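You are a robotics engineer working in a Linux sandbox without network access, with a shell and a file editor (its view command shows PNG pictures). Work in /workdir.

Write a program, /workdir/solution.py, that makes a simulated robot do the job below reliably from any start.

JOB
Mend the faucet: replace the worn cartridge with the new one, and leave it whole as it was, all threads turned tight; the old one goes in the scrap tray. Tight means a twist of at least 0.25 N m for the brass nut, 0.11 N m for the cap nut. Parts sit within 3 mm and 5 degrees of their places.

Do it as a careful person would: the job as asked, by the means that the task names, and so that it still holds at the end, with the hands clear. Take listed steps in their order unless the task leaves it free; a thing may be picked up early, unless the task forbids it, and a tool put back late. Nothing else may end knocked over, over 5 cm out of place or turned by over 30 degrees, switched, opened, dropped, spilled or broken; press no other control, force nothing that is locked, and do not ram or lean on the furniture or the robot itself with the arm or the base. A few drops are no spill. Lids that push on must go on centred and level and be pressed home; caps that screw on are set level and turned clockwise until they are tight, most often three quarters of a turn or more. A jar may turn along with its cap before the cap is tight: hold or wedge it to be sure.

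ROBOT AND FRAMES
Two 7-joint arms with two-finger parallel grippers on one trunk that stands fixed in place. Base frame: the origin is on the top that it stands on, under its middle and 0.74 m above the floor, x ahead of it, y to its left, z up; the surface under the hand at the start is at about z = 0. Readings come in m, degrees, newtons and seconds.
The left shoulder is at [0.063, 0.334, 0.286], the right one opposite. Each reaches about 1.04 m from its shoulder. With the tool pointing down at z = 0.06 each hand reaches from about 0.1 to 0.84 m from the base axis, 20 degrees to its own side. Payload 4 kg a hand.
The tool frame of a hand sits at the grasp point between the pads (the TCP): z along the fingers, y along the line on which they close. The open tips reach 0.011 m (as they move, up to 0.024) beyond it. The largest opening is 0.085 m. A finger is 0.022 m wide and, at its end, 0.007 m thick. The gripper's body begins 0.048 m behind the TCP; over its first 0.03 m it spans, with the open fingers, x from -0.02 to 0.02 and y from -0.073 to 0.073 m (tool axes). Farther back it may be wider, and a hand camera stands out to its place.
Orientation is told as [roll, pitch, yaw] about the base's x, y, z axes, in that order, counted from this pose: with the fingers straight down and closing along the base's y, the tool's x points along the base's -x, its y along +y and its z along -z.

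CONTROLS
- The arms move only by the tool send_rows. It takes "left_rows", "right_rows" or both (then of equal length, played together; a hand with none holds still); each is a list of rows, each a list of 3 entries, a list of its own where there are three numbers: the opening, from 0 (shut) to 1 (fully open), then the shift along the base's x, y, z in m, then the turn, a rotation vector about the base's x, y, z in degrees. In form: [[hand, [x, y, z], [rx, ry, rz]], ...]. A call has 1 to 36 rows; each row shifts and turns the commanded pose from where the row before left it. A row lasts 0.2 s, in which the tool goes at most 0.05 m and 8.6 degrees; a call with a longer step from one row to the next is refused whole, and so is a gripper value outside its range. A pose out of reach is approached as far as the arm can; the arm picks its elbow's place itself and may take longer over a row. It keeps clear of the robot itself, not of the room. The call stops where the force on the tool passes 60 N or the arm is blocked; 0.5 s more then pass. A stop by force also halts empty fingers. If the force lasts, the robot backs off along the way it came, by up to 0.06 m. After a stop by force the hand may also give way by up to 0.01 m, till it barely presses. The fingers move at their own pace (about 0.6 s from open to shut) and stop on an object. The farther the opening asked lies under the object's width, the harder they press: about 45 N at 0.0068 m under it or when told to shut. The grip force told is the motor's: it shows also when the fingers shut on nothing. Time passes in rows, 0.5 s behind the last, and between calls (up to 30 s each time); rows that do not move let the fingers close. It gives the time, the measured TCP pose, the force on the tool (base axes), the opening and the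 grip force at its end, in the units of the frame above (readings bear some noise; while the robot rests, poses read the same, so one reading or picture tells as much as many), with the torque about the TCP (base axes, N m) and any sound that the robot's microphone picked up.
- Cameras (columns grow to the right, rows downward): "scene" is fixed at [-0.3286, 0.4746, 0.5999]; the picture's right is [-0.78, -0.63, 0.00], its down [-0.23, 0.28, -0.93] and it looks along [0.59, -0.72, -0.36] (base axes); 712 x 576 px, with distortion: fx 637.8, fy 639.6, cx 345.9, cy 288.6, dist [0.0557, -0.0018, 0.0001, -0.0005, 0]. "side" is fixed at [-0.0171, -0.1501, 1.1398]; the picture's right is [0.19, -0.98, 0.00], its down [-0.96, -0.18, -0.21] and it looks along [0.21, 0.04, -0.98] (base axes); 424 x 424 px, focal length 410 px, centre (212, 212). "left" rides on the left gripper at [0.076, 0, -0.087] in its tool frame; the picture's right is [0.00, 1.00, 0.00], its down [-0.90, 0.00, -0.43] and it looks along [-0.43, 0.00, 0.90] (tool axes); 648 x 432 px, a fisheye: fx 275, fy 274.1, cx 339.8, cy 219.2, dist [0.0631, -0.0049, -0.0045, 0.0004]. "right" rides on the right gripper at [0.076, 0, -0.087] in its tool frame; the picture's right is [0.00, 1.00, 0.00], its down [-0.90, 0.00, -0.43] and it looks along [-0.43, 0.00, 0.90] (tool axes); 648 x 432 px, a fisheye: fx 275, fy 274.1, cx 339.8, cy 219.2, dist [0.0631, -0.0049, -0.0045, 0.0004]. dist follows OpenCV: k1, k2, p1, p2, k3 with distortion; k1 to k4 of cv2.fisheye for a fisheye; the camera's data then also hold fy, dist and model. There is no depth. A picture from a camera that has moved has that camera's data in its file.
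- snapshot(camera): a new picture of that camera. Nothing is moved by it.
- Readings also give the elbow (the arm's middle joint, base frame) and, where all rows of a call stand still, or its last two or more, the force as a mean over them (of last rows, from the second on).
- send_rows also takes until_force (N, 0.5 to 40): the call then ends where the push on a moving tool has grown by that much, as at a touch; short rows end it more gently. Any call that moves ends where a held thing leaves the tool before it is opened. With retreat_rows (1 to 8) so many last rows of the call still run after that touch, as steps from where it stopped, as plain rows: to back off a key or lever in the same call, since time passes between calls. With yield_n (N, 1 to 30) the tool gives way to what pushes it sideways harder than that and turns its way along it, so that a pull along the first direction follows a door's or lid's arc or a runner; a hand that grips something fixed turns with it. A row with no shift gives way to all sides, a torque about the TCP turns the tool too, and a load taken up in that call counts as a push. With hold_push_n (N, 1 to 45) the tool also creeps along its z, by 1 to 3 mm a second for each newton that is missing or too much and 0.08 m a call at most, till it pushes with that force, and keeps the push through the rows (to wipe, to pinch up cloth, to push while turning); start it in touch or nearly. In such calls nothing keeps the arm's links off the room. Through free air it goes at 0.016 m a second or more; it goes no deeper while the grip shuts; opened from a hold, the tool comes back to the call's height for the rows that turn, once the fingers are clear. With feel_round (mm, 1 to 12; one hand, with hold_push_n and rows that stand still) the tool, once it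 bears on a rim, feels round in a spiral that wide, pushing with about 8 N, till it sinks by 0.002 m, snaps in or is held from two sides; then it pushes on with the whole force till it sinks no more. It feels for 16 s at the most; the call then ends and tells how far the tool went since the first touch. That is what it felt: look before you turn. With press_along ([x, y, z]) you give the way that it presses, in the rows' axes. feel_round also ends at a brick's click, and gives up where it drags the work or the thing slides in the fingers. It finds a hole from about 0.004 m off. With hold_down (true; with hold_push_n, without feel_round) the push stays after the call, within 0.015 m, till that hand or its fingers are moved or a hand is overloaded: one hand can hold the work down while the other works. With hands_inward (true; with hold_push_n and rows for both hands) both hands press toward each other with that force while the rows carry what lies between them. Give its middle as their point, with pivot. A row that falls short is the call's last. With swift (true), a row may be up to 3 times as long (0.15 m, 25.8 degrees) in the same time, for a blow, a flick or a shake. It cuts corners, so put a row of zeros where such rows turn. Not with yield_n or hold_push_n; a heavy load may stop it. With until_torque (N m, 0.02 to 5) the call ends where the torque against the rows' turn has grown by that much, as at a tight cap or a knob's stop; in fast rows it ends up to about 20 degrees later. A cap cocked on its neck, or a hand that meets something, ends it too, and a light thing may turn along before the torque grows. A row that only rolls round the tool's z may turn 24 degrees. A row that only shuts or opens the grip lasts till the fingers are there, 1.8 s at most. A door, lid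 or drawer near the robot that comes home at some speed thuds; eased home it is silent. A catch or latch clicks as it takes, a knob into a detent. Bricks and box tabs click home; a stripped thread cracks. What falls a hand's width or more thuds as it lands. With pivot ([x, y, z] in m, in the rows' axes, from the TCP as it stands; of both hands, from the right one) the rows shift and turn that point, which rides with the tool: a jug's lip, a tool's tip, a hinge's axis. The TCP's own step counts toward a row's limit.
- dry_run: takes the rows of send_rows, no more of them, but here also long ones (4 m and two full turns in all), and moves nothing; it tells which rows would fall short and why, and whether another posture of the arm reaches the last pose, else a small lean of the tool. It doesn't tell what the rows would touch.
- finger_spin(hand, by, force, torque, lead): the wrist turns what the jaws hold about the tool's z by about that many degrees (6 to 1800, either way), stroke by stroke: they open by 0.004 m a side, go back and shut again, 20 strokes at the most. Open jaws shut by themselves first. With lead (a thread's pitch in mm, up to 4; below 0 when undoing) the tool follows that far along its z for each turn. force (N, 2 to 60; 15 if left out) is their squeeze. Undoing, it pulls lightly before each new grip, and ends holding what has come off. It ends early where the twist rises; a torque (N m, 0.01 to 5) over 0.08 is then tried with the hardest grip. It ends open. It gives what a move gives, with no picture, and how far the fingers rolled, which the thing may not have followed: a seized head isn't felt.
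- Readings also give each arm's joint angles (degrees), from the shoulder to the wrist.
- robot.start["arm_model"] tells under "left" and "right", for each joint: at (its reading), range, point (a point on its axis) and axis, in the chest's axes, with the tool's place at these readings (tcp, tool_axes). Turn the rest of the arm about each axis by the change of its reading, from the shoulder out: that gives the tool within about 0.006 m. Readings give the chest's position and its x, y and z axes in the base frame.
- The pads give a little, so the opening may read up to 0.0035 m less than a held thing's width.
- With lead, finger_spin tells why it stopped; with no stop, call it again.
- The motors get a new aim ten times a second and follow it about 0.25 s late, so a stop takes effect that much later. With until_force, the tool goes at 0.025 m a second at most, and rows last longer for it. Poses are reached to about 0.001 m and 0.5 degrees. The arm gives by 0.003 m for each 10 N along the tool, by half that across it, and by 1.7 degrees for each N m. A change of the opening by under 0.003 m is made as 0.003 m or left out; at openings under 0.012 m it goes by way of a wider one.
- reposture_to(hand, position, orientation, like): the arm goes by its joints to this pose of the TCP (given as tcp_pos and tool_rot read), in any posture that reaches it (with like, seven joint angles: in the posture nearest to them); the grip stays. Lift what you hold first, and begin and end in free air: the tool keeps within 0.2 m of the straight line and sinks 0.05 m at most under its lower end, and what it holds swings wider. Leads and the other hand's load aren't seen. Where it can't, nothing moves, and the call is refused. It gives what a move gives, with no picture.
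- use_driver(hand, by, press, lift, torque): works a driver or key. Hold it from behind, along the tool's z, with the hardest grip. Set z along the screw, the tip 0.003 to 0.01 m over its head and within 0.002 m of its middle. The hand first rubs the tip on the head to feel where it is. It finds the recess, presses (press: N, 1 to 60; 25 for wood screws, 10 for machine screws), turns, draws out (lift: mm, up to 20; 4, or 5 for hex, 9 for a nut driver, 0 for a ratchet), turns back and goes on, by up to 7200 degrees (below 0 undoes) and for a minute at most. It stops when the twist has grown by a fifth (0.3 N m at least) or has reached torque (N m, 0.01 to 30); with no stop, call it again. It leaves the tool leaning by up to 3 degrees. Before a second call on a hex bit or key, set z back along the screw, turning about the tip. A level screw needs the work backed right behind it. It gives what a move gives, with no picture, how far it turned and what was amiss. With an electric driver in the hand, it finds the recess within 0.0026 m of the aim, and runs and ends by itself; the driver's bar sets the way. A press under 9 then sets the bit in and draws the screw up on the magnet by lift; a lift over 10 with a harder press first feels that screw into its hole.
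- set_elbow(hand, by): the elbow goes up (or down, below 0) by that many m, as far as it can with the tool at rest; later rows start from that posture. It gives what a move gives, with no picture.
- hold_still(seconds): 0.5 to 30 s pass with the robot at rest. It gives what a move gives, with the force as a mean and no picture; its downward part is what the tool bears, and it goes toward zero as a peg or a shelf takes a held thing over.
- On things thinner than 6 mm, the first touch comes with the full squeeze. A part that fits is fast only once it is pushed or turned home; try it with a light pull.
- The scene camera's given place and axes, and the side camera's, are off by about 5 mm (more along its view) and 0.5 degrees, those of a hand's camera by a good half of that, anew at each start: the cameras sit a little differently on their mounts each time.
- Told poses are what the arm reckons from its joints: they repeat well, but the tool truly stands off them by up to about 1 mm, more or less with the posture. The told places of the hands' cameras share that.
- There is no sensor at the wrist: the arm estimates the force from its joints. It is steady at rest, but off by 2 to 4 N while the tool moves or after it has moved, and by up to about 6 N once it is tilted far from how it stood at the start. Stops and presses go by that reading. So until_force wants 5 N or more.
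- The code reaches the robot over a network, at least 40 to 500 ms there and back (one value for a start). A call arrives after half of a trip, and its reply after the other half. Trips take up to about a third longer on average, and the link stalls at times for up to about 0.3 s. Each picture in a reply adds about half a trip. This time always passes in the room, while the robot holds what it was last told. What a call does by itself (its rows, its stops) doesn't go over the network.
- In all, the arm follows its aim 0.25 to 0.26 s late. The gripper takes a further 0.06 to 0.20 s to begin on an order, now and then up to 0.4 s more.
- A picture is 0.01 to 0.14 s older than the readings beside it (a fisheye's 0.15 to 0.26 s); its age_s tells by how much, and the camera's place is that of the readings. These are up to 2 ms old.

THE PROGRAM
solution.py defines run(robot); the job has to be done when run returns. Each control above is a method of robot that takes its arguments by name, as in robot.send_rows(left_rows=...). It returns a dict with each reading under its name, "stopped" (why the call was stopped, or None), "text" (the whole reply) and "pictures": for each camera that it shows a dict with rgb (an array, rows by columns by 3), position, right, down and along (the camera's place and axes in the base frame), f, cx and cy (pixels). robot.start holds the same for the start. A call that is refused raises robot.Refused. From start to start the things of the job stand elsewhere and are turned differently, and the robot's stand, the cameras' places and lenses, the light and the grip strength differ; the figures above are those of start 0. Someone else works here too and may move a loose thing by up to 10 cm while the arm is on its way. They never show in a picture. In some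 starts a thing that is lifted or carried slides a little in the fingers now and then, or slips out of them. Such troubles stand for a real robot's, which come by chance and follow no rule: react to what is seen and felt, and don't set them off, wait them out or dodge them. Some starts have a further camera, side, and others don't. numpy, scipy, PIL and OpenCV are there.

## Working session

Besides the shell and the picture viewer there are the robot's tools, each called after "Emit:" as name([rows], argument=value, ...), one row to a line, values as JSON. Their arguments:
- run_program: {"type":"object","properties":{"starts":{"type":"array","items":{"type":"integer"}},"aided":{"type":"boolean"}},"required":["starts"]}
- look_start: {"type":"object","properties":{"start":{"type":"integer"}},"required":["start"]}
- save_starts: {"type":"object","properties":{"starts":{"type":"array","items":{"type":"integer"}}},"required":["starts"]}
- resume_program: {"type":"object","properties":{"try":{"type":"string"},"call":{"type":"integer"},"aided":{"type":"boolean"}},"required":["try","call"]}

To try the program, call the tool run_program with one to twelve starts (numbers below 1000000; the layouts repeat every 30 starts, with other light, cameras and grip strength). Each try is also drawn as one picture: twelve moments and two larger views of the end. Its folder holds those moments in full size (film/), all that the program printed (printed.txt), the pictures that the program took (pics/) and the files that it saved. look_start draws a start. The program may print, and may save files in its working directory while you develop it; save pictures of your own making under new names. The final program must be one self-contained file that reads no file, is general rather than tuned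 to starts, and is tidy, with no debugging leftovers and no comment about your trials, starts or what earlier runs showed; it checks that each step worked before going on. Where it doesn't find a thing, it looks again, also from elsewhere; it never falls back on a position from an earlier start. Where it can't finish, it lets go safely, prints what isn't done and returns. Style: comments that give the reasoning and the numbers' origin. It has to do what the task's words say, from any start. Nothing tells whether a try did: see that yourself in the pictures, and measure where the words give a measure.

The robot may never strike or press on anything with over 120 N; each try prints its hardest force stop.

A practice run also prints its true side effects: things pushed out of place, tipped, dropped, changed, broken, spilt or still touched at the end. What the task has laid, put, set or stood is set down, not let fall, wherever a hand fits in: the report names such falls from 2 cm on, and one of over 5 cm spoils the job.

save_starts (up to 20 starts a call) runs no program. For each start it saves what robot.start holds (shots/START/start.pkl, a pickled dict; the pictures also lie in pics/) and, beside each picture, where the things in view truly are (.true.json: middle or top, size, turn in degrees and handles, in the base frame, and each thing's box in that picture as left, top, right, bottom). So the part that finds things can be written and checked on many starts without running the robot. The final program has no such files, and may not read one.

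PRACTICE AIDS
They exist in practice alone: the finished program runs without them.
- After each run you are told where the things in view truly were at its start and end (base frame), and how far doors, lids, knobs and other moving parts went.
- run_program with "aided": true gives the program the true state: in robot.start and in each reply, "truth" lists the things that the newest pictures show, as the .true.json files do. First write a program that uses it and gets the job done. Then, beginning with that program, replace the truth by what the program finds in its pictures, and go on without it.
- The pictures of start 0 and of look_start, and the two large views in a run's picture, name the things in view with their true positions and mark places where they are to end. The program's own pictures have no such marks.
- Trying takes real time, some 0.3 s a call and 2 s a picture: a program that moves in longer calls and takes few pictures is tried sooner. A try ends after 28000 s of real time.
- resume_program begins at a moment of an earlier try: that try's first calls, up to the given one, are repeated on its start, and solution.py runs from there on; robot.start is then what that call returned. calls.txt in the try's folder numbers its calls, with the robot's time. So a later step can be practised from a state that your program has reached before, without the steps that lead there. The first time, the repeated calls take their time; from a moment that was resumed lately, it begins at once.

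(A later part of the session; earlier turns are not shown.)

Emit:
run_program(starts=[0,1,3,4,6,8,10,14,18,20,22,26], aided=true)

```text
start 0: the program ran to its end; ended at 268 s after 147 calls; force stops 0; side effects: none; picture: runs/010_start0/film.png
truly, at the start (base frame, m): new cartridge middle [0.089, -0.229, 0.05], turned 107.0 degrees; trim dome middle [0.275, -0.2, 0.145], turned -90.0 degrees; faucet lever middle [0.275, -0.162, 0.176], turned -90.0 degrees; cap nut middle [0.275, -0.2, 0.197], turned -90.0 degrees; scrap top [0.376, -0.348, 0.004], turned -123.0 degrees; leaflet middle [0.554, -0.003, 0.133], turned -79.0 degrees; scrap tray middle [0.376, -0.348, 0.016], turned -123.0 degrees
truly, at the end (base frame, m): new cartridge middle [0.275, -0.2, 0.148], turned 68.0 degrees; brass nut middle [0.251, -0.583, 0.009], turned -117.0 degrees; trim dome middle [0.28, 0.159, 0.016], turned -51.0 degrees; faucet lever middle [0.357, -0.487, 0.013], turned -160.0 degrees; cap nut middle [0.211, 0.089, 0.008], turned 5.0 degrees; worn cartridge middle [0.377, -0.349, 0.054], turned -122.0 degrees; scrap top [0.376, -0.348, 0.004], turned -123.0 degrees; leaflet middle [0.554, -0.003, 0.133], turned -79.0 degrees
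             ~~~~~~~~~^^^^^^
  File "solution.py", line 390, in pick_up
    a.move(shifted(g,(part.height-part.low+0.015)*UP)); s.snap('near',part=part)
    ~~~~~~^^^^^^^^^^^^^^^^^^^^^^^^^^^^^^^^^^^^^^^^^^^^
  File "solution.py", line 215, in move
    raise Trouble(f"the {self.side} arm was stopped: {stopped}")
<run_path>.Trouble: the right arm was stopped: the pose is out of reach
  snap 38 fail None
    t 260.1 r [0.2516, -0.5839, 0.3306] e [-0.5, 0.5, 0.6] [0.2, 0.0, 150.1] F [1.7, 0.8, -0.2] Tz -0.08 op 0.0692 g 0.0 j [-166, -29, -76, 99, -28, 89, 63] 
  snap 39 fail None
    t 262.5 r [0.3507, -0.3501, 0.3307] e [0.7, -0.1, 0.7] [0.1, 0.1, -179.6] F [1.2, 2.1, -0.9] Tz -0.06 op 0.0692 g 0.1 j [-119, -40, -61, 103, -35, 97, 60] 
  snap 40 fail None
    t 265.0 r [0.3496, -0.0995, 0.3298] e [-0.4, 0.5, -0.2] [-0.1, 0.1, -179.7] F [0.2, 3.6, 0.0] Tz -0.03 op 0.0692 g 0.1 j [-90, -45, -71, 92, -43, 102, 15] 
  snap 41 fail None
    t 267.4 r [0.3497, 0.1498, 0.3299] e [-0.3, -0.2, -0.1] [0.0, 0.1, -179.7] F [2.3, 1.3, -1.0] Tz -0.03 op 0.0692 g 0.0 j [-97, -52, -95, 51, -56, 109, -28] 
  snap 42 fail None
{'name': 'new cartridge', 'centre': [0.275, -0.2, 0.148], 'size': [0.035, 0.035, 0.1], 'yaw': 68.0, 'tilt': 0, 'foot_top_z': [0.098, 0.198]}
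{'name': 'trim dome', 'centre': [0.28, 0.159, 0.016], 'size': [0.055, 0.055, 0.032], 'yaw': -51.0, 'tilt': 0, 'foot_top_z': [0.0, 0.032]}
{'name': 'faucet lever', 'centre': [0.357, -0.487, 0.013], 'size': [0.115, 0.04, 0.026], 'yaw': -160.0, 'tilt': 0, 'foot_top_z': [0.0, 0.026]}
{'name': 'cap nut', 'centre': [0.211, 0.089, 0.008], 'size': [0.027, 0.027, 0.015], 'yaw': 5.0, 'tilt': 0, 'foot_top_z': [0.0, 0.015]}
{'name': 'scrap', 'top': [0.376, -0.348, 0.004], 'size': [0.124, 0.104], 'yaw': -123.0}
{'name': 'leaflet', 'centre': [0.554, -0.003, 0.133], 'size': [0.42, 0.193, 0.265], 'yaw': -79.0, 'tilt': 0, 'foot_top_z': [0.0, 0.265]}
{'name': 'scrap tray', 'centre': [0.376, -0.348, 0.016], 'size': [0.13, 0.11, 0.032], 'yaw': -123.0, 'tilt': 0, 'foot_top_z': [0.0, 0.032]}
{'name': 'supply hose carton', 'centre': [0.65, -0.47, 0.038], 'size': [0.3, 0.13, 0.075], 'yaw': -85.0, 'tilt': 0, 'foot_top_z': [0.0, 0.075]}
{'name': 'worn cartridge', 'centre': [0.377, -0.349, 0.054], 'size': [0.035, 0.035, 0.1], 'yaw': -122.0, 'tilt': 0, 'foot_top_z': [0.004, 0.104]}
{'name': 'brass nut', 'centre': [0.251, -0.583, 0.009], 'size': [0.048, 0.048, 0.018], 'yaw': -117.0, 'tilt': 0, 'foot_top_z': [0.0, 0.018]}
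wall 910.6550493240356

start 1: the program ran to its end; ended at 22 s after 12 calls; force stops 0; side effects: none; picture: runs/010_start1/film.png
truly, at the start (base frame, m): new cartridge middle [0.226, 0.006, 0.05], turned 70.0 degrees; trim dome middle [0.275, 0.15, 0.145], turned -90.0 degrees; faucet lever middle [0.275, 0.188, 0.176], turned -90.0 degrees; cap nut middle [0.275, 0.15, 0.197], turned -90.0 degrees; scrap top [0.052, 0.163, 0.004], turned -121.0 degrees; leaflet middle [0.562, 0.374, 0.133], turned -91.0 degrees; supply hose carton middle [0.65, -0.12, 0.038], turned -85.0 degrees
truly, at the end (base frame, m): new cartridge middle [0.226, 0.006, 0.05], turned 70.0 degrees; trim dome middle [0.275, 0.15, 0.145], turned -90.0 degrees; faucet lever middle [0.275, 0.188, 0.176], turned -90.0 degrees; cap nut middle [0.275, 0.15, 0.197], turned -90.0 degrees; scrap top [0.052, 0.163, 0.004], turned -121.0 degrees; leaflet middle [0.562, 0.374, 0.133], turned -91.0 degrees; scrap tray middle [0.052, 0.163, 0.016], turned -121.0 degrees
] F [1.3, 1.1, -0.1] Tz 0.08 op 0.0851 g 0.1 j [-34, -3, 2, 88, 0, 94, 0] 
  snap 2 survey None
END fail AttributeError("'NoneType' object has no attribute 'tolist'")
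Traceback (most recent call last):
  File "solution.py", line 451, in run
    try: j.work(); print('END ok')
         ~~~~~~^^
  File "solution.py", line 434, in work
    s.survey()
    ~~~~~~~~^^
  File "solution.py", line 329, in survey
    a.unfold(p) if k==0 else a.move(p)
    ~~~~~~~~^^^
  File "solution.py", line 246, in unfold
    orientation=orientation.tolist(), like=self.joints_for(goal).tolist())
                                           ^^^^^^^^^^^^^^^^^^^^^^^^^^^^
AttributeError: 'NoneType' object has no attribute 'tolist'
  snap 3 fail None
    t 11.8 r [0.3727, 0.0459, 0.33] e [-0.1, 0.2, 0.0] [0.0, 0.1, 0.0] F [0.8, -1.1, -1.5] Tz 0.11 op 0.0851 g 0.1 j [51, 25, 1, 70, 0, 85, 130] 
  snap 4 fail None
    t 17.1 r [0.35, -0.3499, 0.3299] e [0.0, 0.1, -0.1] [0.0, -0.1, 179.9] F [-0.1, -0.6, 0.9] Tz -0.01 op 0.0851 g 0.1 j [28, -4, 31, 105, 2, 78, 2] 
  snap 5 fail None
    t 19.3 r [0.3496, -0.0994, 0.3295] e [-0.4, 0.6, -0.5] [0.2, 0.0, -180.0] F [-1.5, -1.3, -1.9] Tz -0.09 op 0.0851 g 0.1 j [54, 8, 18, 93, -2, 79, -35] 
  snap 6 fail None
    t 21.7 r [0.3497, 0.1502, 0.3296] e [-0.3, 0.2, -0.4] [0.2, 0.0, -179.9] F [-0.5, -0.1, -0.8] Tz 0.08 op 0.0851 g 0.1 j [65, 36, 14, 52, -8, 93, -54] 
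  snap 7 fail None
{'name': 'new cartridge', 'centre': [0.226, 0.006, 0.05], 'size': [0.035, 0.035, 0.1], 'yaw': 70.0, 'tilt': 0, 'foot_top_z': [0.0, 0.1]}
{'name': 'trim dome', 'centre': [0.275, 0.15, 0.145], 'size': [0.055, 0.055, 0.032], 'yaw': -90.0, 'tilt': 0, 'foot_top_z': [0.129, 0.161]}
{'name': 'faucet lever', 'centre': [0.275, 0.188, 0.176], 'size': [0.115, 0.04, 0.026], 'yaw': -90.0, 'tilt': 0, 'foot_top_z': [0.163, 0.189]}
{'name': 'cap nut', 'centre': [0.275, 0.15, 0.197], 'size': [0.027, 0.027, 0.015], 'yaw': -90.0, 'tilt': 0, 'foot_top_z': [0.189, 0.204]}
{'name': 'scrap', 'top': [0.052, 0.163, 0.004], 'size': [0.124, 0.104], 'yaw': -121.0}
{'name': 'leaflet', 'centre': [0.562, 0.374, 0.133], 'size': [0.42, 0.193, 0.265], 'yaw': -91.0, 'tilt': 0, 'foot_top_z': [0.0, 0.265]}
{'name': 'supply hose carton', 'centre': [0.65, -0.12, 0.038], 'size': [0.3, 0.13, 0.075], 'yaw': -85.0, 'tilt': 0, 'foot_top_z': [0.0, 0.075]}
{'name': 'scrap tray', 'centre': [0.052, 0.163, 0.016], 'size': [0.13, 0.11, 0.032], 'yaw': -121.0, 'tilt': 0, 'foot_top_z': [0.0, 0.032]}
wall 67.14241766929626

start 3: the program ran to its end; ended at 457 s after 208 calls; force stops 0; side effects: none; picture: runs/010_start3/film.png
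truly, at the start (base frame, m): new cartridge middle [0.166, -0.375, 0.05], turned 156.0 degrees; trim dome middle [0.225, -0.15, 0.145], turned -90.0 degrees; faucet lever middle [0.225, -0.112, 0.176], turned -90.0 degrees; cap nut middle [0.225, -0.15, 0.197], turned -90.0 degrees; scrap top [0.402, -0.3, 0.004], turned -86.0 degrees; leaflet middle [0.533, 0.112, 0.133], turned -101.0 degrees; supply hose carton middle [0.6, -0.42, 0.038], turned -85.0 degrees; scrap tray middle [0.402, -0.3, 0.016], turned -86.0 degrees
truly, at the end (base frame, m): new cartridge middle [0.225, -0.15, 0.148], turned -139.0 degrees; trim dome middle [0.225, -0.15, 0.145], turned -99.0 degrees; faucet lever middle [0.17, 0.182, 0.013], turned -60.0 degrees; cap nut middle [0.289, 0.14, 0.008], turned -5.0 degrees; worn cartridge middle [0.402, -0.3, 0.054], turned -127.0 degrees; scrap top [0.402, -0.3, 0.004], turned -86.0 degrees; leaflet middle [0.533, 0.112, 0.133], turned -101.0 degrees; scrap tray middle [0.402, -0.3, 0.016], turned -86.0 degrees
.08 op 0.0283 g 1.1 j [36, 2, -11, 131, 1, 48, -138] 
    t 436.9 r [0.2246, -0.1504, 0.1854] e [-0.4, 0.5, 8.4] [-0.2, 0.0, 89.7] F [0.2, -3.9, 23.7] Tz -0.07 op 0.0289 g 2.6 j [36, 2, -11, 131, 1, 48, -138] 
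    t 438.9 r [0.2244, -0.1509, 0.1845] e [-0.6, 0.0, 10.5] [0.0, 0.0, 89.7] F [-2.2, -4.8, 26.6] Tz -0.02 op 0.0276 g 0.2 j [36, 2, -11, 131, 0, 48, -138]  heard: snap
  press 26.6 ['heard: snap']
    t 440.3 r [0.2235, -0.1515, 0.2282] e [-1.5, -0.6, -16.8] [-0.1, -0.4, 89.7] F [1.2, -0.5, -0.9] Tz -0.07 op 0.0276 g 0.0 j [36, -3, -11, 126, -1, 57, -136] stopped in row 3 (right hand): the held thing left the tool; the commanded pose is now the measured one
END fail Trouble('the right arm was stopped: stopped in row 3 (right hand): the held thing left the tool; the commanded pose is now the measured one')
Traceback (most recent call last):
  File "solution.py", line 451, in run
    try: j.work(); print('END ok')
         ~~~~~~^^
  File "solution.py", line 442, in work
    print('ON',part.name); s.put_on(part,s.pick_up(part))
                           ~~~~~~~~^^^^^^^^^^^^^^^^^^^^^^
  File "solution.py", line 431, in put_on
    a.move(at_height(a.aim,TRAVEL),step=0.03); s.snap('done',part=part)
    ~~~~~~^^^^^^^^^^^^^^^^^^^^^^^^^^^^^^^^^^^
  File "solution.py", line 215, in move
    raise Trouble(f"the {self.side} arm was stopped: {stopped}")
<run_path>.Trouble: the right arm was stopped: stopped in row 3 (right hand): the held thing left the tool; the commanded pose is now the measured one
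  snap 47 fail None
    t 446.0 r [0.2231, -0.1516, 0.3301] e [-0.4, -0.1, 0.1] [0.0, -0.4, 89.7] F [1.6, -1.4, -2.0] Tz -0.08 op 0.0276 g 0.0 j [34, -9, -10, 110, -2, 78, -134] 
  snap 48 fail None
    t 450.2 r [0.3497, -0.3505, 0.3296] e [-0.3, -0.5, -0.4] [-0.1, -0.3, -179.9] F [0.4, -0.2, 0.8] Tz 0.04 op 0.0276 g 0.0 j [87, -20, 70, 106, 19, 82, -21] 
  snap 49 fail None
    t 453.6 r [0.3498, -0.0995, 0.3294] e [-0.2, 0.5, -0.6] [0.0, 0.0, 180.0] F [1.8, -1.7, 0.7] Tz -0.09 op 0.0276 g 0.0 j [159, -18, 105, 95, 18, 81, -57] 
  snap 50 fail None
    t 456.5 r [0.3657, -0.0282, 0.3303] e [15.7, -178.2, 0.3] [0.1, -0.1, 180.0] F [0.5, -2.3, 0.6] Tz 0.04 op 0.0276 g 0.1 j [176, -37, 95, 84, 37, 92, -78] the pose is out of reach right hand out of reach, approached as far as the arm can: row 3 (row 3: joint 1 at its end (1 is at the shoulder); short by 0.029 m and 0.0 degrees)
Trouble('the right arm was stopped: the pose is out of reach')
wall 1481.0603430271149

start 4: the program ran to its end; ended at 353 s after 195 calls; force stops 0; side effects: mf dome is still touched; picture: runs/010_start4/film.png
truly, at the start (base frame, m): new cartridge middle [0.225, -0.363, 0.05], turned 159.0 degrees; trim dome middle [0.175, -0.2, 0.145], turned -90.0 degrees; faucet lever middle [0.175, -0.162, 0.176], turned -90.0 degrees; cap nut middle [0.175, -0.2, 0.197], turned -90.0 degrees; scrap top [0.341, -0.416, 0.004], turned -116.0 degrees; leaflet middle [0.44, -0.025, 0.133], turned -105.0 degrees; supply hose carton middle [0.55, -0.47, 0.038], turned -85.0 degrees; scrap tray middle [0.341, -0.416, 0.016], turned -116.0 degrees
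truly, at the end (base frame, m): new cartridge middle [0.175, -0.2, 0.148], turned -141.0 degrees; brass nut middle [0.175, -0.2, 0.14], turned 43.0 degrees; trim dome middle [0.349, 0.149, 0.322], turned 2.0 degrees; faucet lever middle [0.318, -0.552, 0.013], turned -180.0 degrees; cap nut middle [0.212, 0.1, 0.008], turned -6.0 degrees; worn cartridge middle [0.343, -0.416, 0.054], turned -161.0 degrees; scrap top [0.341, -0.416, 0.004], turned -116.0 degrees; leaflet middle [0.44, -0.025, 0.133], turned -105.0 degrees
line 412, in put_on
    else: g=s.best([spun(H@inv,y,s.axis) for y in range(0,360,10)],part.width+0.016,('faucet',part.name))
            ~~~~~~^^^^^^^^^^^^^^^^^^^^^^^^^^^^^^^^^^^^^^^^^^^^^^^^^^^^^^^^^^^^^^^^^^^^^^^^^^^^^^^^^^^^^^^
  File "solution.py", line 319, in best
    if not out: raise Trouble('no pose')
                ^^^^^^^^^^^^^^^^^^^^^^^^
<run_path>.Trouble: no pose
  snap 45 fail None
    t 343.2 r [0.2416, 0.1896, 0.3297] e [0.6, -0.4, -0.3] [-0.1, 0.1, 109.7] F [0.3, 0.1, 0.2] Tz 0.05 op 0.0547 g 34.1 j [-85, -47, -105, 53, -47, 104, -112] 
  snap 46 fail None
    t 347.7 r [0.3504, -0.3507, 0.3288] e [0.4, -0.7, -1.2] [-0.1, 0.1, -179.9] F [-0.5, 0.7, 0.3] Tz 0.19 op 0.0547 g 34.5 j [-108, 3, -104, 103, 3, 77, 4] 
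  snap 47 fail None
    t 350.1 r [0.3498, -0.0999, 0.3292] e [-0.2, 0.1, -0.8] [0.0, 0.1, 179.9] F [0.3, -0.3, -0.6] Tz 0.0 op 0.0547 g 35.0 j [-95, -16, -115, 92, -15, 81, -18] 
  snap 48 fail None
    t 352.5 r [0.3495, 0.1493, 0.3288] e [-0.5, -0.7, -1.2] [0.1, 0.1, 180.0] F [0.3, -0.9, -0.7] Tz -0.05 op 0.0547 g 35.0 j [-102, -43, -125, 51, -34, 99, -38] 
  snap 49 fail None
{'name': 'new cartridge', 'centre': [0.175, -0.2, 0.148], 'size': [0.035, 0.035, 0.1], 'yaw': -141.0, 'tilt': 0, 'foot_top_z': [0.098, 0.198]}
{'name': 'trim dome', 'centre': [0.349, 0.149, 0.322], 'size': [0.055, 0.055, 0.032], 'yaw': 2.0, 'tilt': 0, 'foot_top_z': [0.306, 0.338]}
{'name': 'faucet lever', 'centre': [0.318, -0.552, 0.013], 'size': [0.115, 0.04, 0.026], 'yaw': -180.0, 'tilt': 0, 'foot_top_z': [0.0, 0.026]}
{'name': 'cap nut', 'centre': [0.212, 0.1, 0.008], 'size': [0.027, 0.027, 0.015], 'yaw': -6.0, 'tilt': 0, 'foot_top_z': [0.0, 0.015]}
{'name': 'scrap', 'top': [0.341, -0.416, 0.004], 'size': [0.124, 0.104], 'yaw': -116.0}
{'name': 'leaflet', 'centre': [0.44, -0.025, 0.133], 'size': [0.42, 0.193, 0.265], 'yaw': -105.0, 'tilt': 0, 'foot_top_z': [0.0, 0.265]}
{'name': 'supply hose carton', 'centre': [0.55, -0.47, 0.038], 'size': [0.3, 0.13, 0.075], 'yaw': -85.0, 'tilt': 0, 'foot_top_z': [0.0, 0.075]}
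{'name': 'scrap tray', 'centre': [0.341, -0.416, 0.016], 'size': [0.13, 0.11, 0.032], 'yaw': -116.0, 'tilt': 0, 'foot_top_z': [0.0, 0.032]}
{'name': 'worn cartridge', 'centre': [0.343, -0.416, 0.054], 'size': [0.035, 0.035, 0.1], 'yaw': -161.0, 'tilt': 0, 'foot_top_z': [0.004, 0.104]}
{'name': 'brass nut', 'centre': [0.175, -0.2, 0.14], 'size': [0.048, 0.048, 0.018], 'yaw': 43.0, 'tilt': 0, 'foot_top_z': [0.131, 0.149]}
wall 1217.5326611995697

start 6: the program ran to its end; ended at 439 s after 261 calls; force stops 0; side effects: none; picture: runs/010_start6/film.png
truly, at the start (base frame, m): new cartridge middle [0.139, -0.232, 0.05], turned -20.0 degrees; trim dome middle [0.225, -0.1, 0.145], turned -90.0 degrees; faucet lever middle [0.225, -0.062, 0.176], turned -90.0 degrees; cap nut middle [0.225, -0.1, 0.197], turned -90.0 degrees; scrap top [0.251, -0.292, 0.004], turned -109.0 degrees; leaflet middle [0.5, 0.184, 0.133], turned -98.0 degrees
truly, at the end (base frame, m): new cartridge middle [0.225, -0.1, 0.148], turned -20.0 degrees; trim dome middle [0.225, -0.1, 0.145], turned -83.0 degrees; faucet lever middle [0.225, -0.062, 0.176], turned -90.0 degrees; cap nut middle [0.225, -0.1, 0.197], turned -159.0 degrees; worn cartridge middle [0.288, -0.286, 0.054], turned -136.0 degrees; scrap top [0.253, -0.292, 0.004], turned -110.0 degrees; scrap tray middle [0.253, -0.292, 0.016], turned -110.0 degrees; leaflet middle [0.5, 0.184, 0.133], turned -98.0 degrees
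2, 55, 140] 
    t 427.8 r [0.2278, -0.0998, 0.2167] e [1.6, -0.1, -1.7] [0.3, 0.5, -165.1] F [4.8, 1.2, 0.5] Tz -0.06 op 0.026 g 39.4 j [58, 3, 4, 121, 0, 55, -39] 
    t 428.8 r [0.2279, -0.1002, 0.2165] e [1.6, -0.3, -1.9] [0.1, 0.4, -175.3] F [5.6, 0.3, 0.9] Tz 0.03 op 0.026 g 39.8 j [58, 3, 4, 122, 0, 55, -49] 
  tight 1050 0.03 0.026 39.8 -69.0 []
    t 429.7 r [0.2281, -0.1009, 0.2167] e [1.8, -0.7, -1.7] [0.1, 0.4, 174.7] F [5.7, -0.5, 0.3] Tz 0.12 op 0.026 g 39.9 j [58, 3, 5, 122, 0, 55, -59] 
  tight 1060 0.12 0.026 39.9 -79.0 []
    t 430.5 r [0.228, -0.1014, 0.2167] e [1.8, -1.0, -1.7] [0.0, 0.5, 165.0] F [4.7, -0.3, 0.0] Tz 0.0 op 0.026 g 39.4 j [59, 3, 5, 122, 0, 55, -69] 
  tight 1070 0.0 0.026 39.4 -89.0 []
    t 431.3 r [0.2277, -0.1021, 0.2166] e [1.6, -1.5, -1.8] [0.0, 0.5, 154.9] F [5.9, 0.3, 0.2] Tz 0.02 op 0.026 g 39.5 j [59, 3, 5, 122, 0, 55, -79] 
  tight 1080 0.02 0.026 39.5 -99.0 []
    t 432.1 r [0.2274, -0.1026, 0.2166] e [1.4, -1.8, -1.8] [-0.2, 0.4, 144.8] F [5.5, -2.0, 0.4] Tz 0.16 op 0.026 g 39.8 j [59, 3, 5, 122, 0, 55, -89] 
  tight 1090 0.16 0.026 39.8 -109.0 []
    t 432.9 r [0.2271, -0.1029, 0.2165] e [1.2, -2.0, -1.9] [-0.1, 0.3, 134.9] F [5.8, -3.4, 0.5] Tz -0.02 op 0.026 g 40.1 j [59, 3, 6, 122, 0, 55, -99] 
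  tight 1100 -0.02 0.026 40.1 -119.0 []
    t 433.8 r [0.2267, -0.1033, 0.2164] e [1.0, -2.2, -2.0] [-0.2, 0.4, 124.7] F [5.0, -3.8, 0.6] Tz -0.1 op 0.026 g 39.3 j [59, 3, 6, 122, 0, 55, -109] 
  tight 1110 -0.1 0.026 39.3 -129.0 []
    t 434.5 r [0.2263, -0.1035, 0.2165] e [0.8, -2.3, -1.9] [-0.2, 0.5, 114.7] F [3.5, -4.4, 1.3] Tz 0.05 op 0.026 g 39.4 j [60, 3, 6, 122, 0, 55, -119] 
  tight 1120 0.05 0.026 39.4 -139.0 []
    t 435.4 r [0.2258, -0.1035, 0.2163] e [0.5, -2.3, -2.1] [-0.4, 0.3, 104.9] F [2.9, -3.2, 2.1] Tz 0.04 op 0.026 g 39.6 j [60, 3, 6, 122, 0, 55, -129] 
  tight 1130 0.04 0.026 39.6 -149.0 []
    t 436.1 r [0.2253, -0.1036, 0.2162] e [0.2, -2.3, -2.2] [-0.4, 0.3, 95.0] F [3.2, -3.3, -0.1] Tz 0.07 op 0.026 g 40.3 j [60, 3, 6, 122, 0, 55, -139] 
  tight 1140 0.07 0.026 40.3 -159.0 []
    t 437.6 r [0.2253, -0.1036, 0.2162] e [0.2, -2.3, -2.2] [-0.5, 0.3, 94.9] F [-0.5, -0.3, -0.2] Tz 0.07 op 0.0392 g 0.1 j [60, 3, 6, 122, 0, 55, -139] 
  open 0.07
    t 438.6 r [0.2238, -0.102, 0.2433] e [-1.3, -0.7, -1.7] [-0.1, 0.0, 95.0] F [-1.0, -0.7, 0.4] Tz -0.01 op 0.0392 g 0.1 j [60, 1, 6, 119, 0, 61, -139] 
  snap 58 done cap nut [0.225, -0.1, 0.197] -159.0 0 [0.19, 0.205]
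END ok
wall 1505.4426109790802

start 8: the program ran to its end; ended at 210 s after 106 calls; force stops 0; side effects: none; picture: runs/010_start8/film.png
truly, at the start (base frame, m): new cartridge middle [0.404, -0.218, 0.05], turned 168.0 degrees; trim dome middle [0.275, -0.25, 0.145], turned -90.0 degrees; faucet lever middle [0.275, -0.212, 0.176], turned -90.0 degrees; cap nut middle [0.275, -0.25, 0.197], turned -90.0 degrees; scrap top [0.296, -0.548, 0.004], turned -65.0 degrees; leaflet middle [0.546, 0.057, 0.133], turned -92.0 degrees; scrap tray middle [0.296, -0.548, 0.016], turned -65.0 degrees
truly, at the end (base frame, m): new cartridge middle [0.404, -0.218, 0.05], turned 168.0 degrees; brass nut middle [0.275, -0.25, 0.143], turned 30.0 degrees; trim dome middle [0.24, 0.05, 0.016], turned -50.0 degrees; faucet lever middle [0.443, -0.441, 0.013], turned -130.0 degrees; cap nut middle [0.37, -0.39, 0.008], turned -59.0 degrees; worn cartridge middle [0.275, -0.25, 0.148], turned -91.0 degrees; scrap top [0.296, -0.548, 0.004], turned -65.0 degrees; leaflet middle [0.546, 0.057, 0.133], turned -92.0 degrees
, line 213, in move
    stopped = self._play(poses + [poses[-1]])  # a still row lets the arm settle
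  File "solution.py", line 187, in _play
    stopped = self._note(reply)
  File "solution.py", line 447, in _note
    return _n(s,r)
  File "solution.py", line 171, in _note
    raise Slipped("the part slipped out of the fingers")
<run_path>.Slipped: the part slipped out of the fingers
  snap 25 fail None
    t 199.3 r [0.2743, -0.2507, 0.3297] e [-0.2, -0.1, -0.3] [0.3, -0.3, -16.7] F [0.4, -0.7, -0.7] Tz -0.08 op 0.0332 g 0.1 j [-39, -16, -42, 111, -11, 81, 163] 
  snap 26 fail None
    t 204.4 r [0.35, -0.3504, 0.3298] e [0.0, -0.4, -0.2] [-0.3, -0.2, 180.0] F [0.0, -0.3, 0.1] Tz 0.11 op 0.0332 g 0.2 j [-108, -25, -72, 103, -24, 86, 40] 
  snap 27 fail None
    t 206.9 r [0.3503, -0.0999, 0.3298] e [0.3, 0.1, -0.2] [-0.2, -0.2, -179.9] F [-1.5, -1.5, -0.7] Tz 0.11 op 0.0332 g 0.1 j [-89, -43, -74, 92, -42, 100, 12] 
  snap 28 fail None
    t 209.4 r [0.3495, 0.15, 0.3296] e [-0.5, 0.0, -0.4] [-0.2, -0.2, -179.9] F [0.0, -0.7, -0.9] Tz 0.17 op 0.0332 g 0.1 j [-97, -52, -94, 50, -58, 110, -28] 
  snap 29 fail None
{'name': 'new cartridge', 'centre': [0.404, -0.218, 0.05], 'size': [0.035, 0.035, 0.1], 'yaw': 168.0, 'tilt': 0, 'foot_top_z': [0.0, 0.1]}
{'name': 'trim dome', 'centre': [0.24, 0.05, 0.016], 'size': [0.055, 0.055, 0.032], 'yaw': -50.0, 'tilt': 0, 'foot_top_z': [0.0, 0.032]}
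{'name': 'faucet lever', 'centre': [0.443, -0.441, 0.013], 'size': [0.115, 0.04, 0.026], 'yaw': -130.0, 'tilt': 0, 'foot_top_z': [0.0, 0.026]}
{'name': 'cap nut', 'centre': [0.37, -0.39, 0.008], 'size': [0.027, 0.027, 0.015], 'yaw': -59.0, 'tilt': 0, 'foot_top_z': [0.0, 0.015]}
{'name': 'scrap', 'top': [0.296, -0.548, 0.004], 'size': [0.124, 0.104], 'yaw': -65.0}
{'name': 'leaflet', 'centre': [0.546, 0.057, 0.133], 'size': [0.42, 0.193, 0.265], 'yaw': -92.0, 'tilt': 0, 'foot_top_z': [0.0, 0.265]}
{'name': 'scrap tray', 'centre': [0.296, -0.548, 0.016], 'size': [0.13, 0.11, 0.032], 'yaw': -65.0, 'tilt': 0, 'foot_top_z': [0.0, 0.032]}
{'name': 'worn cartridge', 'centre': [0.275, -0.25, 0.148], 'size': [0.035, 0.035, 0.1], 'yaw': -91.0, 'tilt': 0, 'foot_top_z': [0.098, 0.198]}
{'name': 'supply hose carton', 'centre': [0.65, -0.52, 0.038], 'size': [0.3, 0.13, 0.075], 'yaw': -85.0, 'tilt': 0, 'foot_top_z': [0.0, 0.075]}
{'name': 'brass nut', 'centre': [0.275, -0.25, 0.143], 'size': [0.048, 0.048, 0.018], 'yaw': 30.0, 'tilt': 0, 'foot_top_z': [0.134, 0.152]}
wall 660.5168237686157

start 10: the program ran to its end; ended at 474 s after 264 calls; force stops 0; side effects: none; picture: runs/010_start10/film.png
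truly, at the start (base frame, m): new cartridge middle [0.052, -0.16, 0.05], turned 26.0 degrees; trim dome middle [0.225, -0.2, 0.145], turned -90.0 degrees; faucet lever middle [0.225, -0.162, 0.176], turned -90.0 degrees; cap nut middle [0.225, -0.2, 0.197], turned -90.0 degrees; scrap top [0.265, -0.392, 0.004], turned -36.0 degrees; leaflet middle [0.472, 0.064, 0.133], turned -72.0 degrees; scrap tray middle [0.265, -0.392, 0.016], turned -36.0 degrees
truly, at the end (base frame, m): new cartridge middle [0.225, -0.2, 0.148], turned -24.0 degrees; trim dome middle [0.225, -0.2, 0.145], turned -88.0 degrees; faucet lever middle [0.225, -0.163, 0.176], turned -90.0 degrees; cap nut middle [0.225, -0.2, 0.197], turned -126.0 degrees; worn cartridge middle [0.283, -0.399, 0.054], turned -148.0 degrees; scrap top [0.265, -0.392, 0.004], turned -36.0 degrees; scrap tray middle [0.265, -0.392, 0.016], turned -36.0 degrees; leaflet middle [0.472, 0.064, 0.133], turned -72.0 degrees
 4.3] Tz -0.16 op 0.0268 g 46.9 j [-59, -29, -64, 130, -29, 67, 10] 
    t 463.1 r [0.2271, -0.2003, 0.213] e [0.8, -0.1, -0.9] [0.0, 0.0, 169.3] F [2.0, 3.8, 3.4] Tz -0.07 op 0.0268 g 46.8 j [-61, -32, -63, 130, -31, 69, 4] 
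  tight 1050 -0.07 0.0268 46.8 -95.0 []
    t 464.0 r [0.2273, -0.2008, 0.213] e [1.0, -0.4, -0.9] [-0.1, -0.1, 159.5] F [1.9, 3.5, 2.3] Tz 0.03 op 0.0268 g 46.2 j [-64, -35, -62, 130, -32, 71, -2] 
  tight 1060 0.03 0.0268 46.2 -105.0 []
    t 464.9 r [0.2271, -0.2011, 0.213] e [0.9, -0.4, -0.9] [-0.1, -0.1, 149.6] F [1.8, 1.3, 5.4] Tz 0.11 op 0.0268 g 46.4 j [-66, -38, -61, 130, -34, 74, -8] 
  tight 1070 0.11 0.0268 46.4 -115.0 []
    t 465.7 r [0.2269, -0.2015, 0.2131] e [0.9, -0.6, -0.8] [0.0, -0.1, 139.6] F [3.5, 2.5, 2.9] Tz 0.23 op 0.0268 g 47.0 j [-68, -40, -60, 130, -35, 76, -15] 
  tight 1080 0.23 0.0268 47.0 -124.0 []
    t 466.6 r [0.2261, -0.2014, 0.2132] e [0.2, -0.4, -0.7] [-0.2, -0.1, 129.6] F [2.6, 2.6, 2.7] Tz 0.14 op 0.0259 g 46.7 j [-71, -44, -58, 130, -37, 79, -21] 
  tight 1090 0.14 0.0259 46.7 -126.0 []
    t 467.5 r [0.2258, -0.2014, 0.2132] e [0.1, -0.2, -0.7] [-0.2, -0.3, 120.3] F [0.1, 2.8, 2.8] Tz 0.41 op 0.0268 g 47.1 j [-73, -46, -57, 130, -38, 81, -27] 
  tight 1100 0.41 0.0268 47.1 -127.0 []
    t 468.6 r [0.2257, -0.2018, 0.2131] e [0.2, -0.5, -0.8] [0.0, -0.5, 109.8] F [2.5, 0.2, 4.6] Tz 0.11 op 0.0268 g 46.6 j [-75, -48, -56, 130, -39, 84, -34] 
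  tight 1110 0.11 0.0268 46.6 -126.0 []
    t 469.4 r [0.2253, -0.2021, 0.2132] e [0.0, -0.8, -0.7] [-0.1, -0.2, 99.9] F [3.1, -0.3, 5.6] Tz 0.19 op 0.0259 g 47.0 j [-77, -51, -54, 131, -39, 87, -41] 
  tight 1120 0.19 0.0259 47.0 -126.0 []
    t 470.3 r [0.2251, -0.2023, 0.2132] e [0.1, -0.9, -0.7] [0.0, -0.5, 90.3] F [4.1, 0.4, 4.6] Tz 0.48 op 0.0268 g 46.3 j [-80, -53, -52, 131, -40, 89, -47] 
  tight 1130 0.48 0.0268 46.3 -127.0 []
    t 471.2 r [0.2245, -0.2023, 0.2132] e [-0.3, -1.0, -0.7] [-0.1, -0.2, 79.7] F [3.6, -2.0, 2.3] Tz 0.08 op 0.0268 g 47.0 j [-82, -56, -51, 131, -40, 92, -55] 
  tight 1140 0.08 0.0268 47.0 -126.0 []
    t 472.3 r [0.2244, -0.2024, 0.212] e [-0.4, -1.1, -1.9] [0.0, -0.2, 79.2] F [2.8, -1.4, 0.6] Tz -0.2 op 0.0389 g 0.0 j [-82, -56, -51, 131, -40, 92, -55] 
  open -0.2
    t 473.7 r [0.2237, -0.2026, 0.2435] e [-1.1, -1.3, -1.5] [0.0, -0.2, 79.2] F [0.2, -0.2, -1.3] Tz -0.17 op 0.0389 g 0.1 j [-80, -55, -47, 127, -37, 96, -57] 
  snap 58 done cap nut [0.225, -0.2, 0.197] -126.0 0 [0.189, 0.204]
END ok
wall 1579.6214883327484

start 14: the program ran to its end; ended at 532 s after 264 calls; force stops 0; side effects: none; picture: runs/010_start14/film.png
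truly, at the start (base frame, m): new cartridge middle [0.367, -0.211, 0.05], turned -103.0 degrees; trim dome middle [0.225, -0.2, 0.145], turned -90.0 degrees; faucet lever middle [0.225, -0.162, 0.176], turned -90.0 degrees; cap nut middle [0.225, -0.2, 0.197], turned -90.0 degrees; scrap top [0.407, -0.397, 0.004], turned -77.0 degrees; leaflet middle [0.504, 0.181, 0.133], turned -104.0 degrees; scrap tray middle [0.407, -0.397, 0.016], turned -77.0 degrees; supply hose carton middle [0.6, -0.47, 0.038], turned -85.0 degrees
truly, at the end (base frame, m): new cartridge middle [0.225, -0.2, 0.148], turned -110.0 degrees; trim dome middle [0.225, -0.2, 0.145], turned -82.0 degrees; faucet lever middle [0.227, -0.163, 0.176], turned -92.0 degrees; cap nut middle [0.225, -0.2, 0.197], turned -176.0 degrees; worn cartridge middle [0.407, -0.395, 0.054], turned -139.0 degrees; scrap top [0.407, -0.397, 0.004], turned -77.0 degrees; scrap tray middle [0.407, -0.397, 0.016], turned -77.0 degrees
1, 0.3, 178.4] F [4.1, -6.1, 4.1] Tz 0.14 op 0.0264 g 42.1 j [-70, 14, -117, 130, 15, 57, -57] 
    t 518.1 r [0.2251, -0.2003, 0.2185] e [1.7, -0.6, -1.3] [0.0, 0.3, 168.5] F [4.0, -6.2, 1.6] Tz 0.05 op 0.0264 g 41.7 j [-72, 13, -118, 130, 14, 57, -65] 
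  tight 1050 0.05 0.0264 41.7 -84.0 []
    t 519.2 r [0.2251, -0.2003, 0.2184] e [1.6, -0.8, -1.4] [-0.1, 0.3, 158.7] F [1.6, -9.7, 3.6] Tz 0.2 op 0.0264 g 42.3 j [-75, 12, -120, 130, 13, 57, -74] 
  tight 1060 0.2 0.0264 42.3 -94.0 []
    t 520.3 r [0.2251, -0.2003, 0.2184] e [1.5, -1.1, -1.4] [0.0, 0.4, 148.5] F [2.5, -8.7, 0.9] Tz 0.11 op 0.0264 g 41.7 j [-78, 11, -121, 130, 12, 56, -82] 
  tight 1070 0.11 0.0264 41.7 -104.0 []
    t 521.4 r [0.2251, -0.2002, 0.2184] e [1.4, -1.2, -1.4] [0.0, 0.5, 138.5] F [2.8, -6.4, 1.0] Tz 0.12 op 0.0264 g 42.0 j [-81, 10, -124, 130, 11, 56, -91] 
  tight 1080 0.12 0.0264 42.0 -115.0 []
    t 522.5 r [0.2252, -0.2002, 0.2183] e [1.3, -1.4, -1.5] [0.0, 0.4, 128.7] F [1.5, -6.9, 2.3] Tz 0.14 op 0.0264 g 42.5 j [-83, 10, -125, 130, 10, 56, -100] 
  tight 1090 0.14 0.0264 42.5 -125.0 []
    t 523.6 r [0.2252, -0.2001, 0.2183] e [1.0, -1.5, -1.5] [0.0, 0.6, 118.5] F [2.3, -9.1, 2.4] Tz 0.12 op 0.0261 g 41.8 j [-85, 9, -126, 130, 10, 56, -109] 
  tight 1100 0.12 0.0261 41.8 -135.0 []
    t 524.7 r [0.2252, -0.2001, 0.2183] e [0.8, -1.6, -1.5] [-0.1, 0.6, 108.6] F [3.8, -8.7, 2.1] Tz 0.12 op 0.0261 g 41.9 j [-86, 9, -128, 130, 9, 56, -118] 
  tight 1110 0.12 0.0261 41.9 -145.0 []
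    t 525.8 r [0.2253, -0.2, 0.2183] e [0.6, -1.6, -1.5] [-0.1, 0.6, 98.7] F [-1.5, -7.4, 3.2] Tz 0.14 op 0.0261 g 41.8 j [-90, 8, -131, 130, 8, 56, -126] 
  tight 1120 0.14 0.0261 41.8 -155.0 []
    t 527.0 r [0.2253, -0.2, 0.2182] e [0.3, -1.6, -1.6] [-0.2, 0.6, 88.7] F [0.3, -8.9, 3.4] Tz 0.14 op 0.0261 g 41.8 j [-92, 8, -132, 130, 8, 56, -136] 
  tight 1130 0.14 0.0261 41.8 -165.0 []
    t 528.0 r [0.2253, -0.2, 0.2182] e [0.0, -1.6, -1.6] [-0.3, 0.6, 78.5] F [2.1, -9.3, 1.6] Tz 0.13 op 0.0261 g 41.4 j [-93, 8, -132, 130, 8, 56, -146] 
  tight 1140 0.13 0.0261 41.4 -175.0 []
    t 530.5 r [0.2254, -0.2001, 0.2182] e [0.1, -1.7, -1.6] [-0.2, 0.6, 78.0] F [-1.3, 0.0, -1.1] Tz 0.08 op 0.0393 g 0.0 j [-93, 8, -132, 130, 8, 56, -146] 
  open 0.08
    t 531.8 r [0.2244, -0.1977, 0.2432] e [-0.9, 0.7, -1.8] [-0.1, 0.0, 79.0] F [-0.2, -1.5, -0.5] Tz 0.01 op 0.0393 g 0.0 j [-92, 11, -135, 126, 9, 62, -149] 
  snap 58 done cap nut [0.225, -0.2, 0.197] -176.0 0 [0.19, 0.205]
END ok
wall 1690.543295621872

start 18: the program ran to its end; ended at 261 s after 149 calls; force stops 0; side effects: none; picture: runs/010_start18/film.png
truly, at the start (base frame, m): new cartridge middle [0.414, -0.077, 0.05], turned 104.0 degrees; trim dome middle [0.275, -0.05, 0.145], turned -90.0 degrees; faucet lever middle [0.275, -0.012, 0.176], turned -90.0 degrees; cap nut middle [0.275, -0.05, 0.197], turned -90.0 degrees; scrap top [0.232, -0.322, 0.004], turned -102.0 degrees; scrap tray middle [0.232, -0.322, 0.016], turned -102.0 degrees
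truly, at the end (base frame, m): new cartridge middle [0.274, -0.04, 0.183], turned 134.0 degrees; brass nut middle [0.318, 0.317, 0.009], turned 2.0 degrees; trim dome middle [0.14, 0.15, 0.016], turned -63.0 degrees; faucet lever middle [0.4, -0.306, 0.013], turned -138.0 degrees; cap nut middle [0.371, -0.231, 0.008], turned -61.0 degrees; worn cartridge middle [0.332, -0.374, 0.018], turned -117.0 degrees; scrap top [0.229, -0.32, 0.004], turned -101.0 degrees; leaflet middle [0.612, 0.212, 0.133], turned -101.0 degrees
    ~~~~~~^^
  File "solution.py", line 442, in work
    print('ON',part.name); s.put_on(part,s.pick_up(part))
                                         ~~~~~~~~~^^^^^^
  File "solution.py", line 387, in pick_up
    g=s.best(cands,gap,(part.name,))
  File "solution.py", line 319, in best
    if not out: raise Trouble('no pose')
                ^^^^^^^^^^^^^^^^^^^^^^^^
<run_path>.Trouble: no pose
  snap 39 fail None
    t 250.3 r [0.2526, 0.2576, 0.3302] e [1.6, -3.4, 0.2] [0.4, 0.2, -110.1] F [-1.0, 0.0, -1.3] Tz -0.14 op 0.0692 g 0.0 j [62, 52, -46, 28, 37, 106, -13] 
  snap 40 fail None
    t 255.4 r [0.3519, -0.3534, 0.3299] e [1.9, -3.4, -0.1] [0.4, 0.2, 179.9] F [-0.3, -0.1, -0.4] Tz -0.19 op 0.0692 g 0.0 j [-47, -1, -41, 103, -1, 78, 6] 
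  snap 41 fail None
    t 257.8 r [0.3514, -0.1029, 0.3305] e [1.4, -2.9, 0.5] [0.6, 0.2, 180.0] F [-1.0, -1.4, -0.7] Tz -0.09 op 0.0692 g 0.1 j [-5, 15, -56, 92, 13, 80, -52] 
  snap 42 fail None
    t 260.5 r [0.3521, 0.1472, 0.3298] e [2.1, -2.8, -0.2] [0.6, 0.3, 179.9] F [-1.4, 0.0, -0.2] Tz 0.08 op 0.0692 g 0.1 j [41, 42, -47, 50, 30, 97, -75] 
  snap 43 fail None
{'name': 'new cartridge', 'centre': [0.274, -0.04, 0.183], 'size': [0.035, 0.035, 0.1], 'yaw': 134.0, 'tilt': 13, 'foot_top_z': [0.129, 0.238]}
{'name': 'trim dome', 'centre': [0.14, 0.15, 0.016], 'size': [0.055, 0.055, 0.032], 'yaw': -63.0, 'tilt': 0, 'foot_top_z': [0.0, 0.032]}
{'name': 'faucet lever', 'centre': [0.4, -0.306, 0.013], 'size': [0.115, 0.04, 0.026], 'yaw': -138.0, 'tilt': 0, 'foot_top_z': [0.0, 0.026]}
{'name': 'cap nut', 'centre': [0.371, -0.231, 0.008], 'size': [0.027, 0.027, 0.015], 'yaw': -61.0, 'tilt': 0, 'foot_top_z': [0.0, 0.015]}
{'name': 'scrap', 'top': [0.229, -0.32, 0.004], 'size': [0.124, 0.104], 'yaw': -101.0}
{'name': 'scrap tray', 'centre': [0.229, -0.32, 0.016], 'size': [0.13, 0.11, 0.032], 'yaw': -101.0, 'tilt': 0, 'foot_top_z': [0.0, 0.032]}
{'name': 'leaflet', 'centre': [0.612, 0.212, 0.133], 'size': [0.42, 0.193, 0.265], 'yaw': -101.0, 'tilt': 0, 'foot_top_z': [0.0, 0.265]}
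{'name': 'worn cartridge', 'centre': [0.332, -0.374, 0.018], 'size': [0.035, 0.035, 0.1], 'yaw': -117.0, 'tilt': 90, 'foot_top_z': [-0.007, 0.042]}
{'name': 'supply hose carton', 'centre': [0.65, -0.32, 0.038], 'size': [0.3, 0.13, 0.075], 'yaw': -85.0, 'tilt': 0, 'foot_top_z': [0.0, 0.075]}
{'name': 'brass nut', 'centre': [0.318, 0.317, 0.009], 'size': [0.048, 0.048, 0.018], 'yaw': 2.0, 'tilt': 0, 'foot_top_z': [0.0, 0.018]}
wall 866.8450634479523

start 20: the program ran to its end; ended at 25 s after 12 calls; force stops 0; side effects: none; picture: runs/010_start20/film.png
truly, at the start (base frame, m): new cartridge middle [0.199, 0.061, 0.05], turned -113.0 degrees; trim dome middle [0.325, 0.1, 0.145], turned -90.0 degrees; faucet lever middle [0.325, 0.138, 0.176], turned -90.0 degrees; cap nut middle [0.325, 0.1, 0.197], turned -90.0 degrees; scrap top [0.423, -0.137, 0.004], turned -80.0 degrees; scrap tray middle [0.423, -0.137, 0.016], turned -80.0 degrees; leaflet middle [0.644, 0.282, 0.133], turned -74.0 degrees
truly, at the end (base frame, m): new cartridge middle [0.199, 0.061, 0.05], turned -113.0 degrees; trim dome middle [0.325, 0.1, 0.145], turned -90.0 degrees; faucet lever middle [0.325, 0.138, 0.176], turned -90.0 degrees; cap nut middle [0.325, 0.1, 0.197], turned -90.0 degrees; scrap top [0.423, -0.137, 0.004], turned -80.0 degrees; leaflet middle [0.644, 0.282, 0.133], turned -74.0 degrees; scrap tray middle [0.423, -0.137, 0.016], turned -80.0 degrees
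    t 8.5 l [0.2996, 0.5002, 0.4199] e [-0.4, 0.2, -0.1] [0.2, 0.1, -144.6] F [0.4, -0.3, -0.9] Tz -0.08 op 0.0852 g 0.0 j [-29, -3, 6, 89, 0, 94, 0] 
  snap 2 survey None
END fail AttributeError("'NoneType' object has no attribute 'tolist'")
Traceback (most recent call last):
  File "solution.py", line 451, in run
    try: j.work(); print('END ok')
         ~~~~~~^^
  File "solution.py", line 434, in work
    s.survey()
    ~~~~~~~~^^
  File "solution.py", line 329, in survey
    a.unfold(p) if k==0 else a.move(p)
    ~~~~~~~~^^^
  File "solution.py", line 246, in unfold
    orientation=orientation.tolist(), like=self.joints_for(goal).tolist())
                                           ^^^^^^^^^^^^^^^^^^^^^^^^^^^^
AttributeError: 'NoneType' object has no attribute 'tolist'
  snap 3 fail None
    t 13.1 r [0.3658, -0.0878, 0.3296] e [0.2, -0.2, -0.4] [0.0, 0.1, 0.1] F [-1.5, -0.7, 2.0] Tz 0.12 op 0.0852 g 0.1 j [24, 12, -17, 89, 4, 79, 138] 
  snap 4 fail None
    t 18.8 r [0.3496, -0.3501, 0.3299] e [-0.4, -0.1, -0.1] [-0.2, 0.1, 179.8] F [1.7, 3.0, 0.4] Tz -0.06 op 0.0852 g 0.0 j [5, -3, 9, 105, 0, 78, 4] 
  snap 5 fail None
    t 21.6 r [0.3496, -0.1004, 0.3297] e [-0.4, -0.4, -0.3] [-0.1, 0.1, 179.9] F [-0.7, -0.8, -0.4] Tz -0.19 op 0.0852 g 0.0 j [29, 9, -11, 93, 2, 78, -40] 
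  snap 6 fail None
    t 24.3 r [0.3491, 0.1497, 0.3297] e [-0.9, -0.3, -0.3] [0.0, 0.1, 179.9] F [-0.5, -0.2, 0.4] Tz -0.05 op 0.0852 g 0.0 j [54, 36, -11, 52, 6, 92, -63] 
  snap 7 fail None
{'name': 'new cartridge', 'centre': [0.199, 0.061, 0.05], 'size': [0.035, 0.035, 0.1], 'yaw': -113.0, 'tilt': 0, 'foot_top_z': [0.0, 0.1]}
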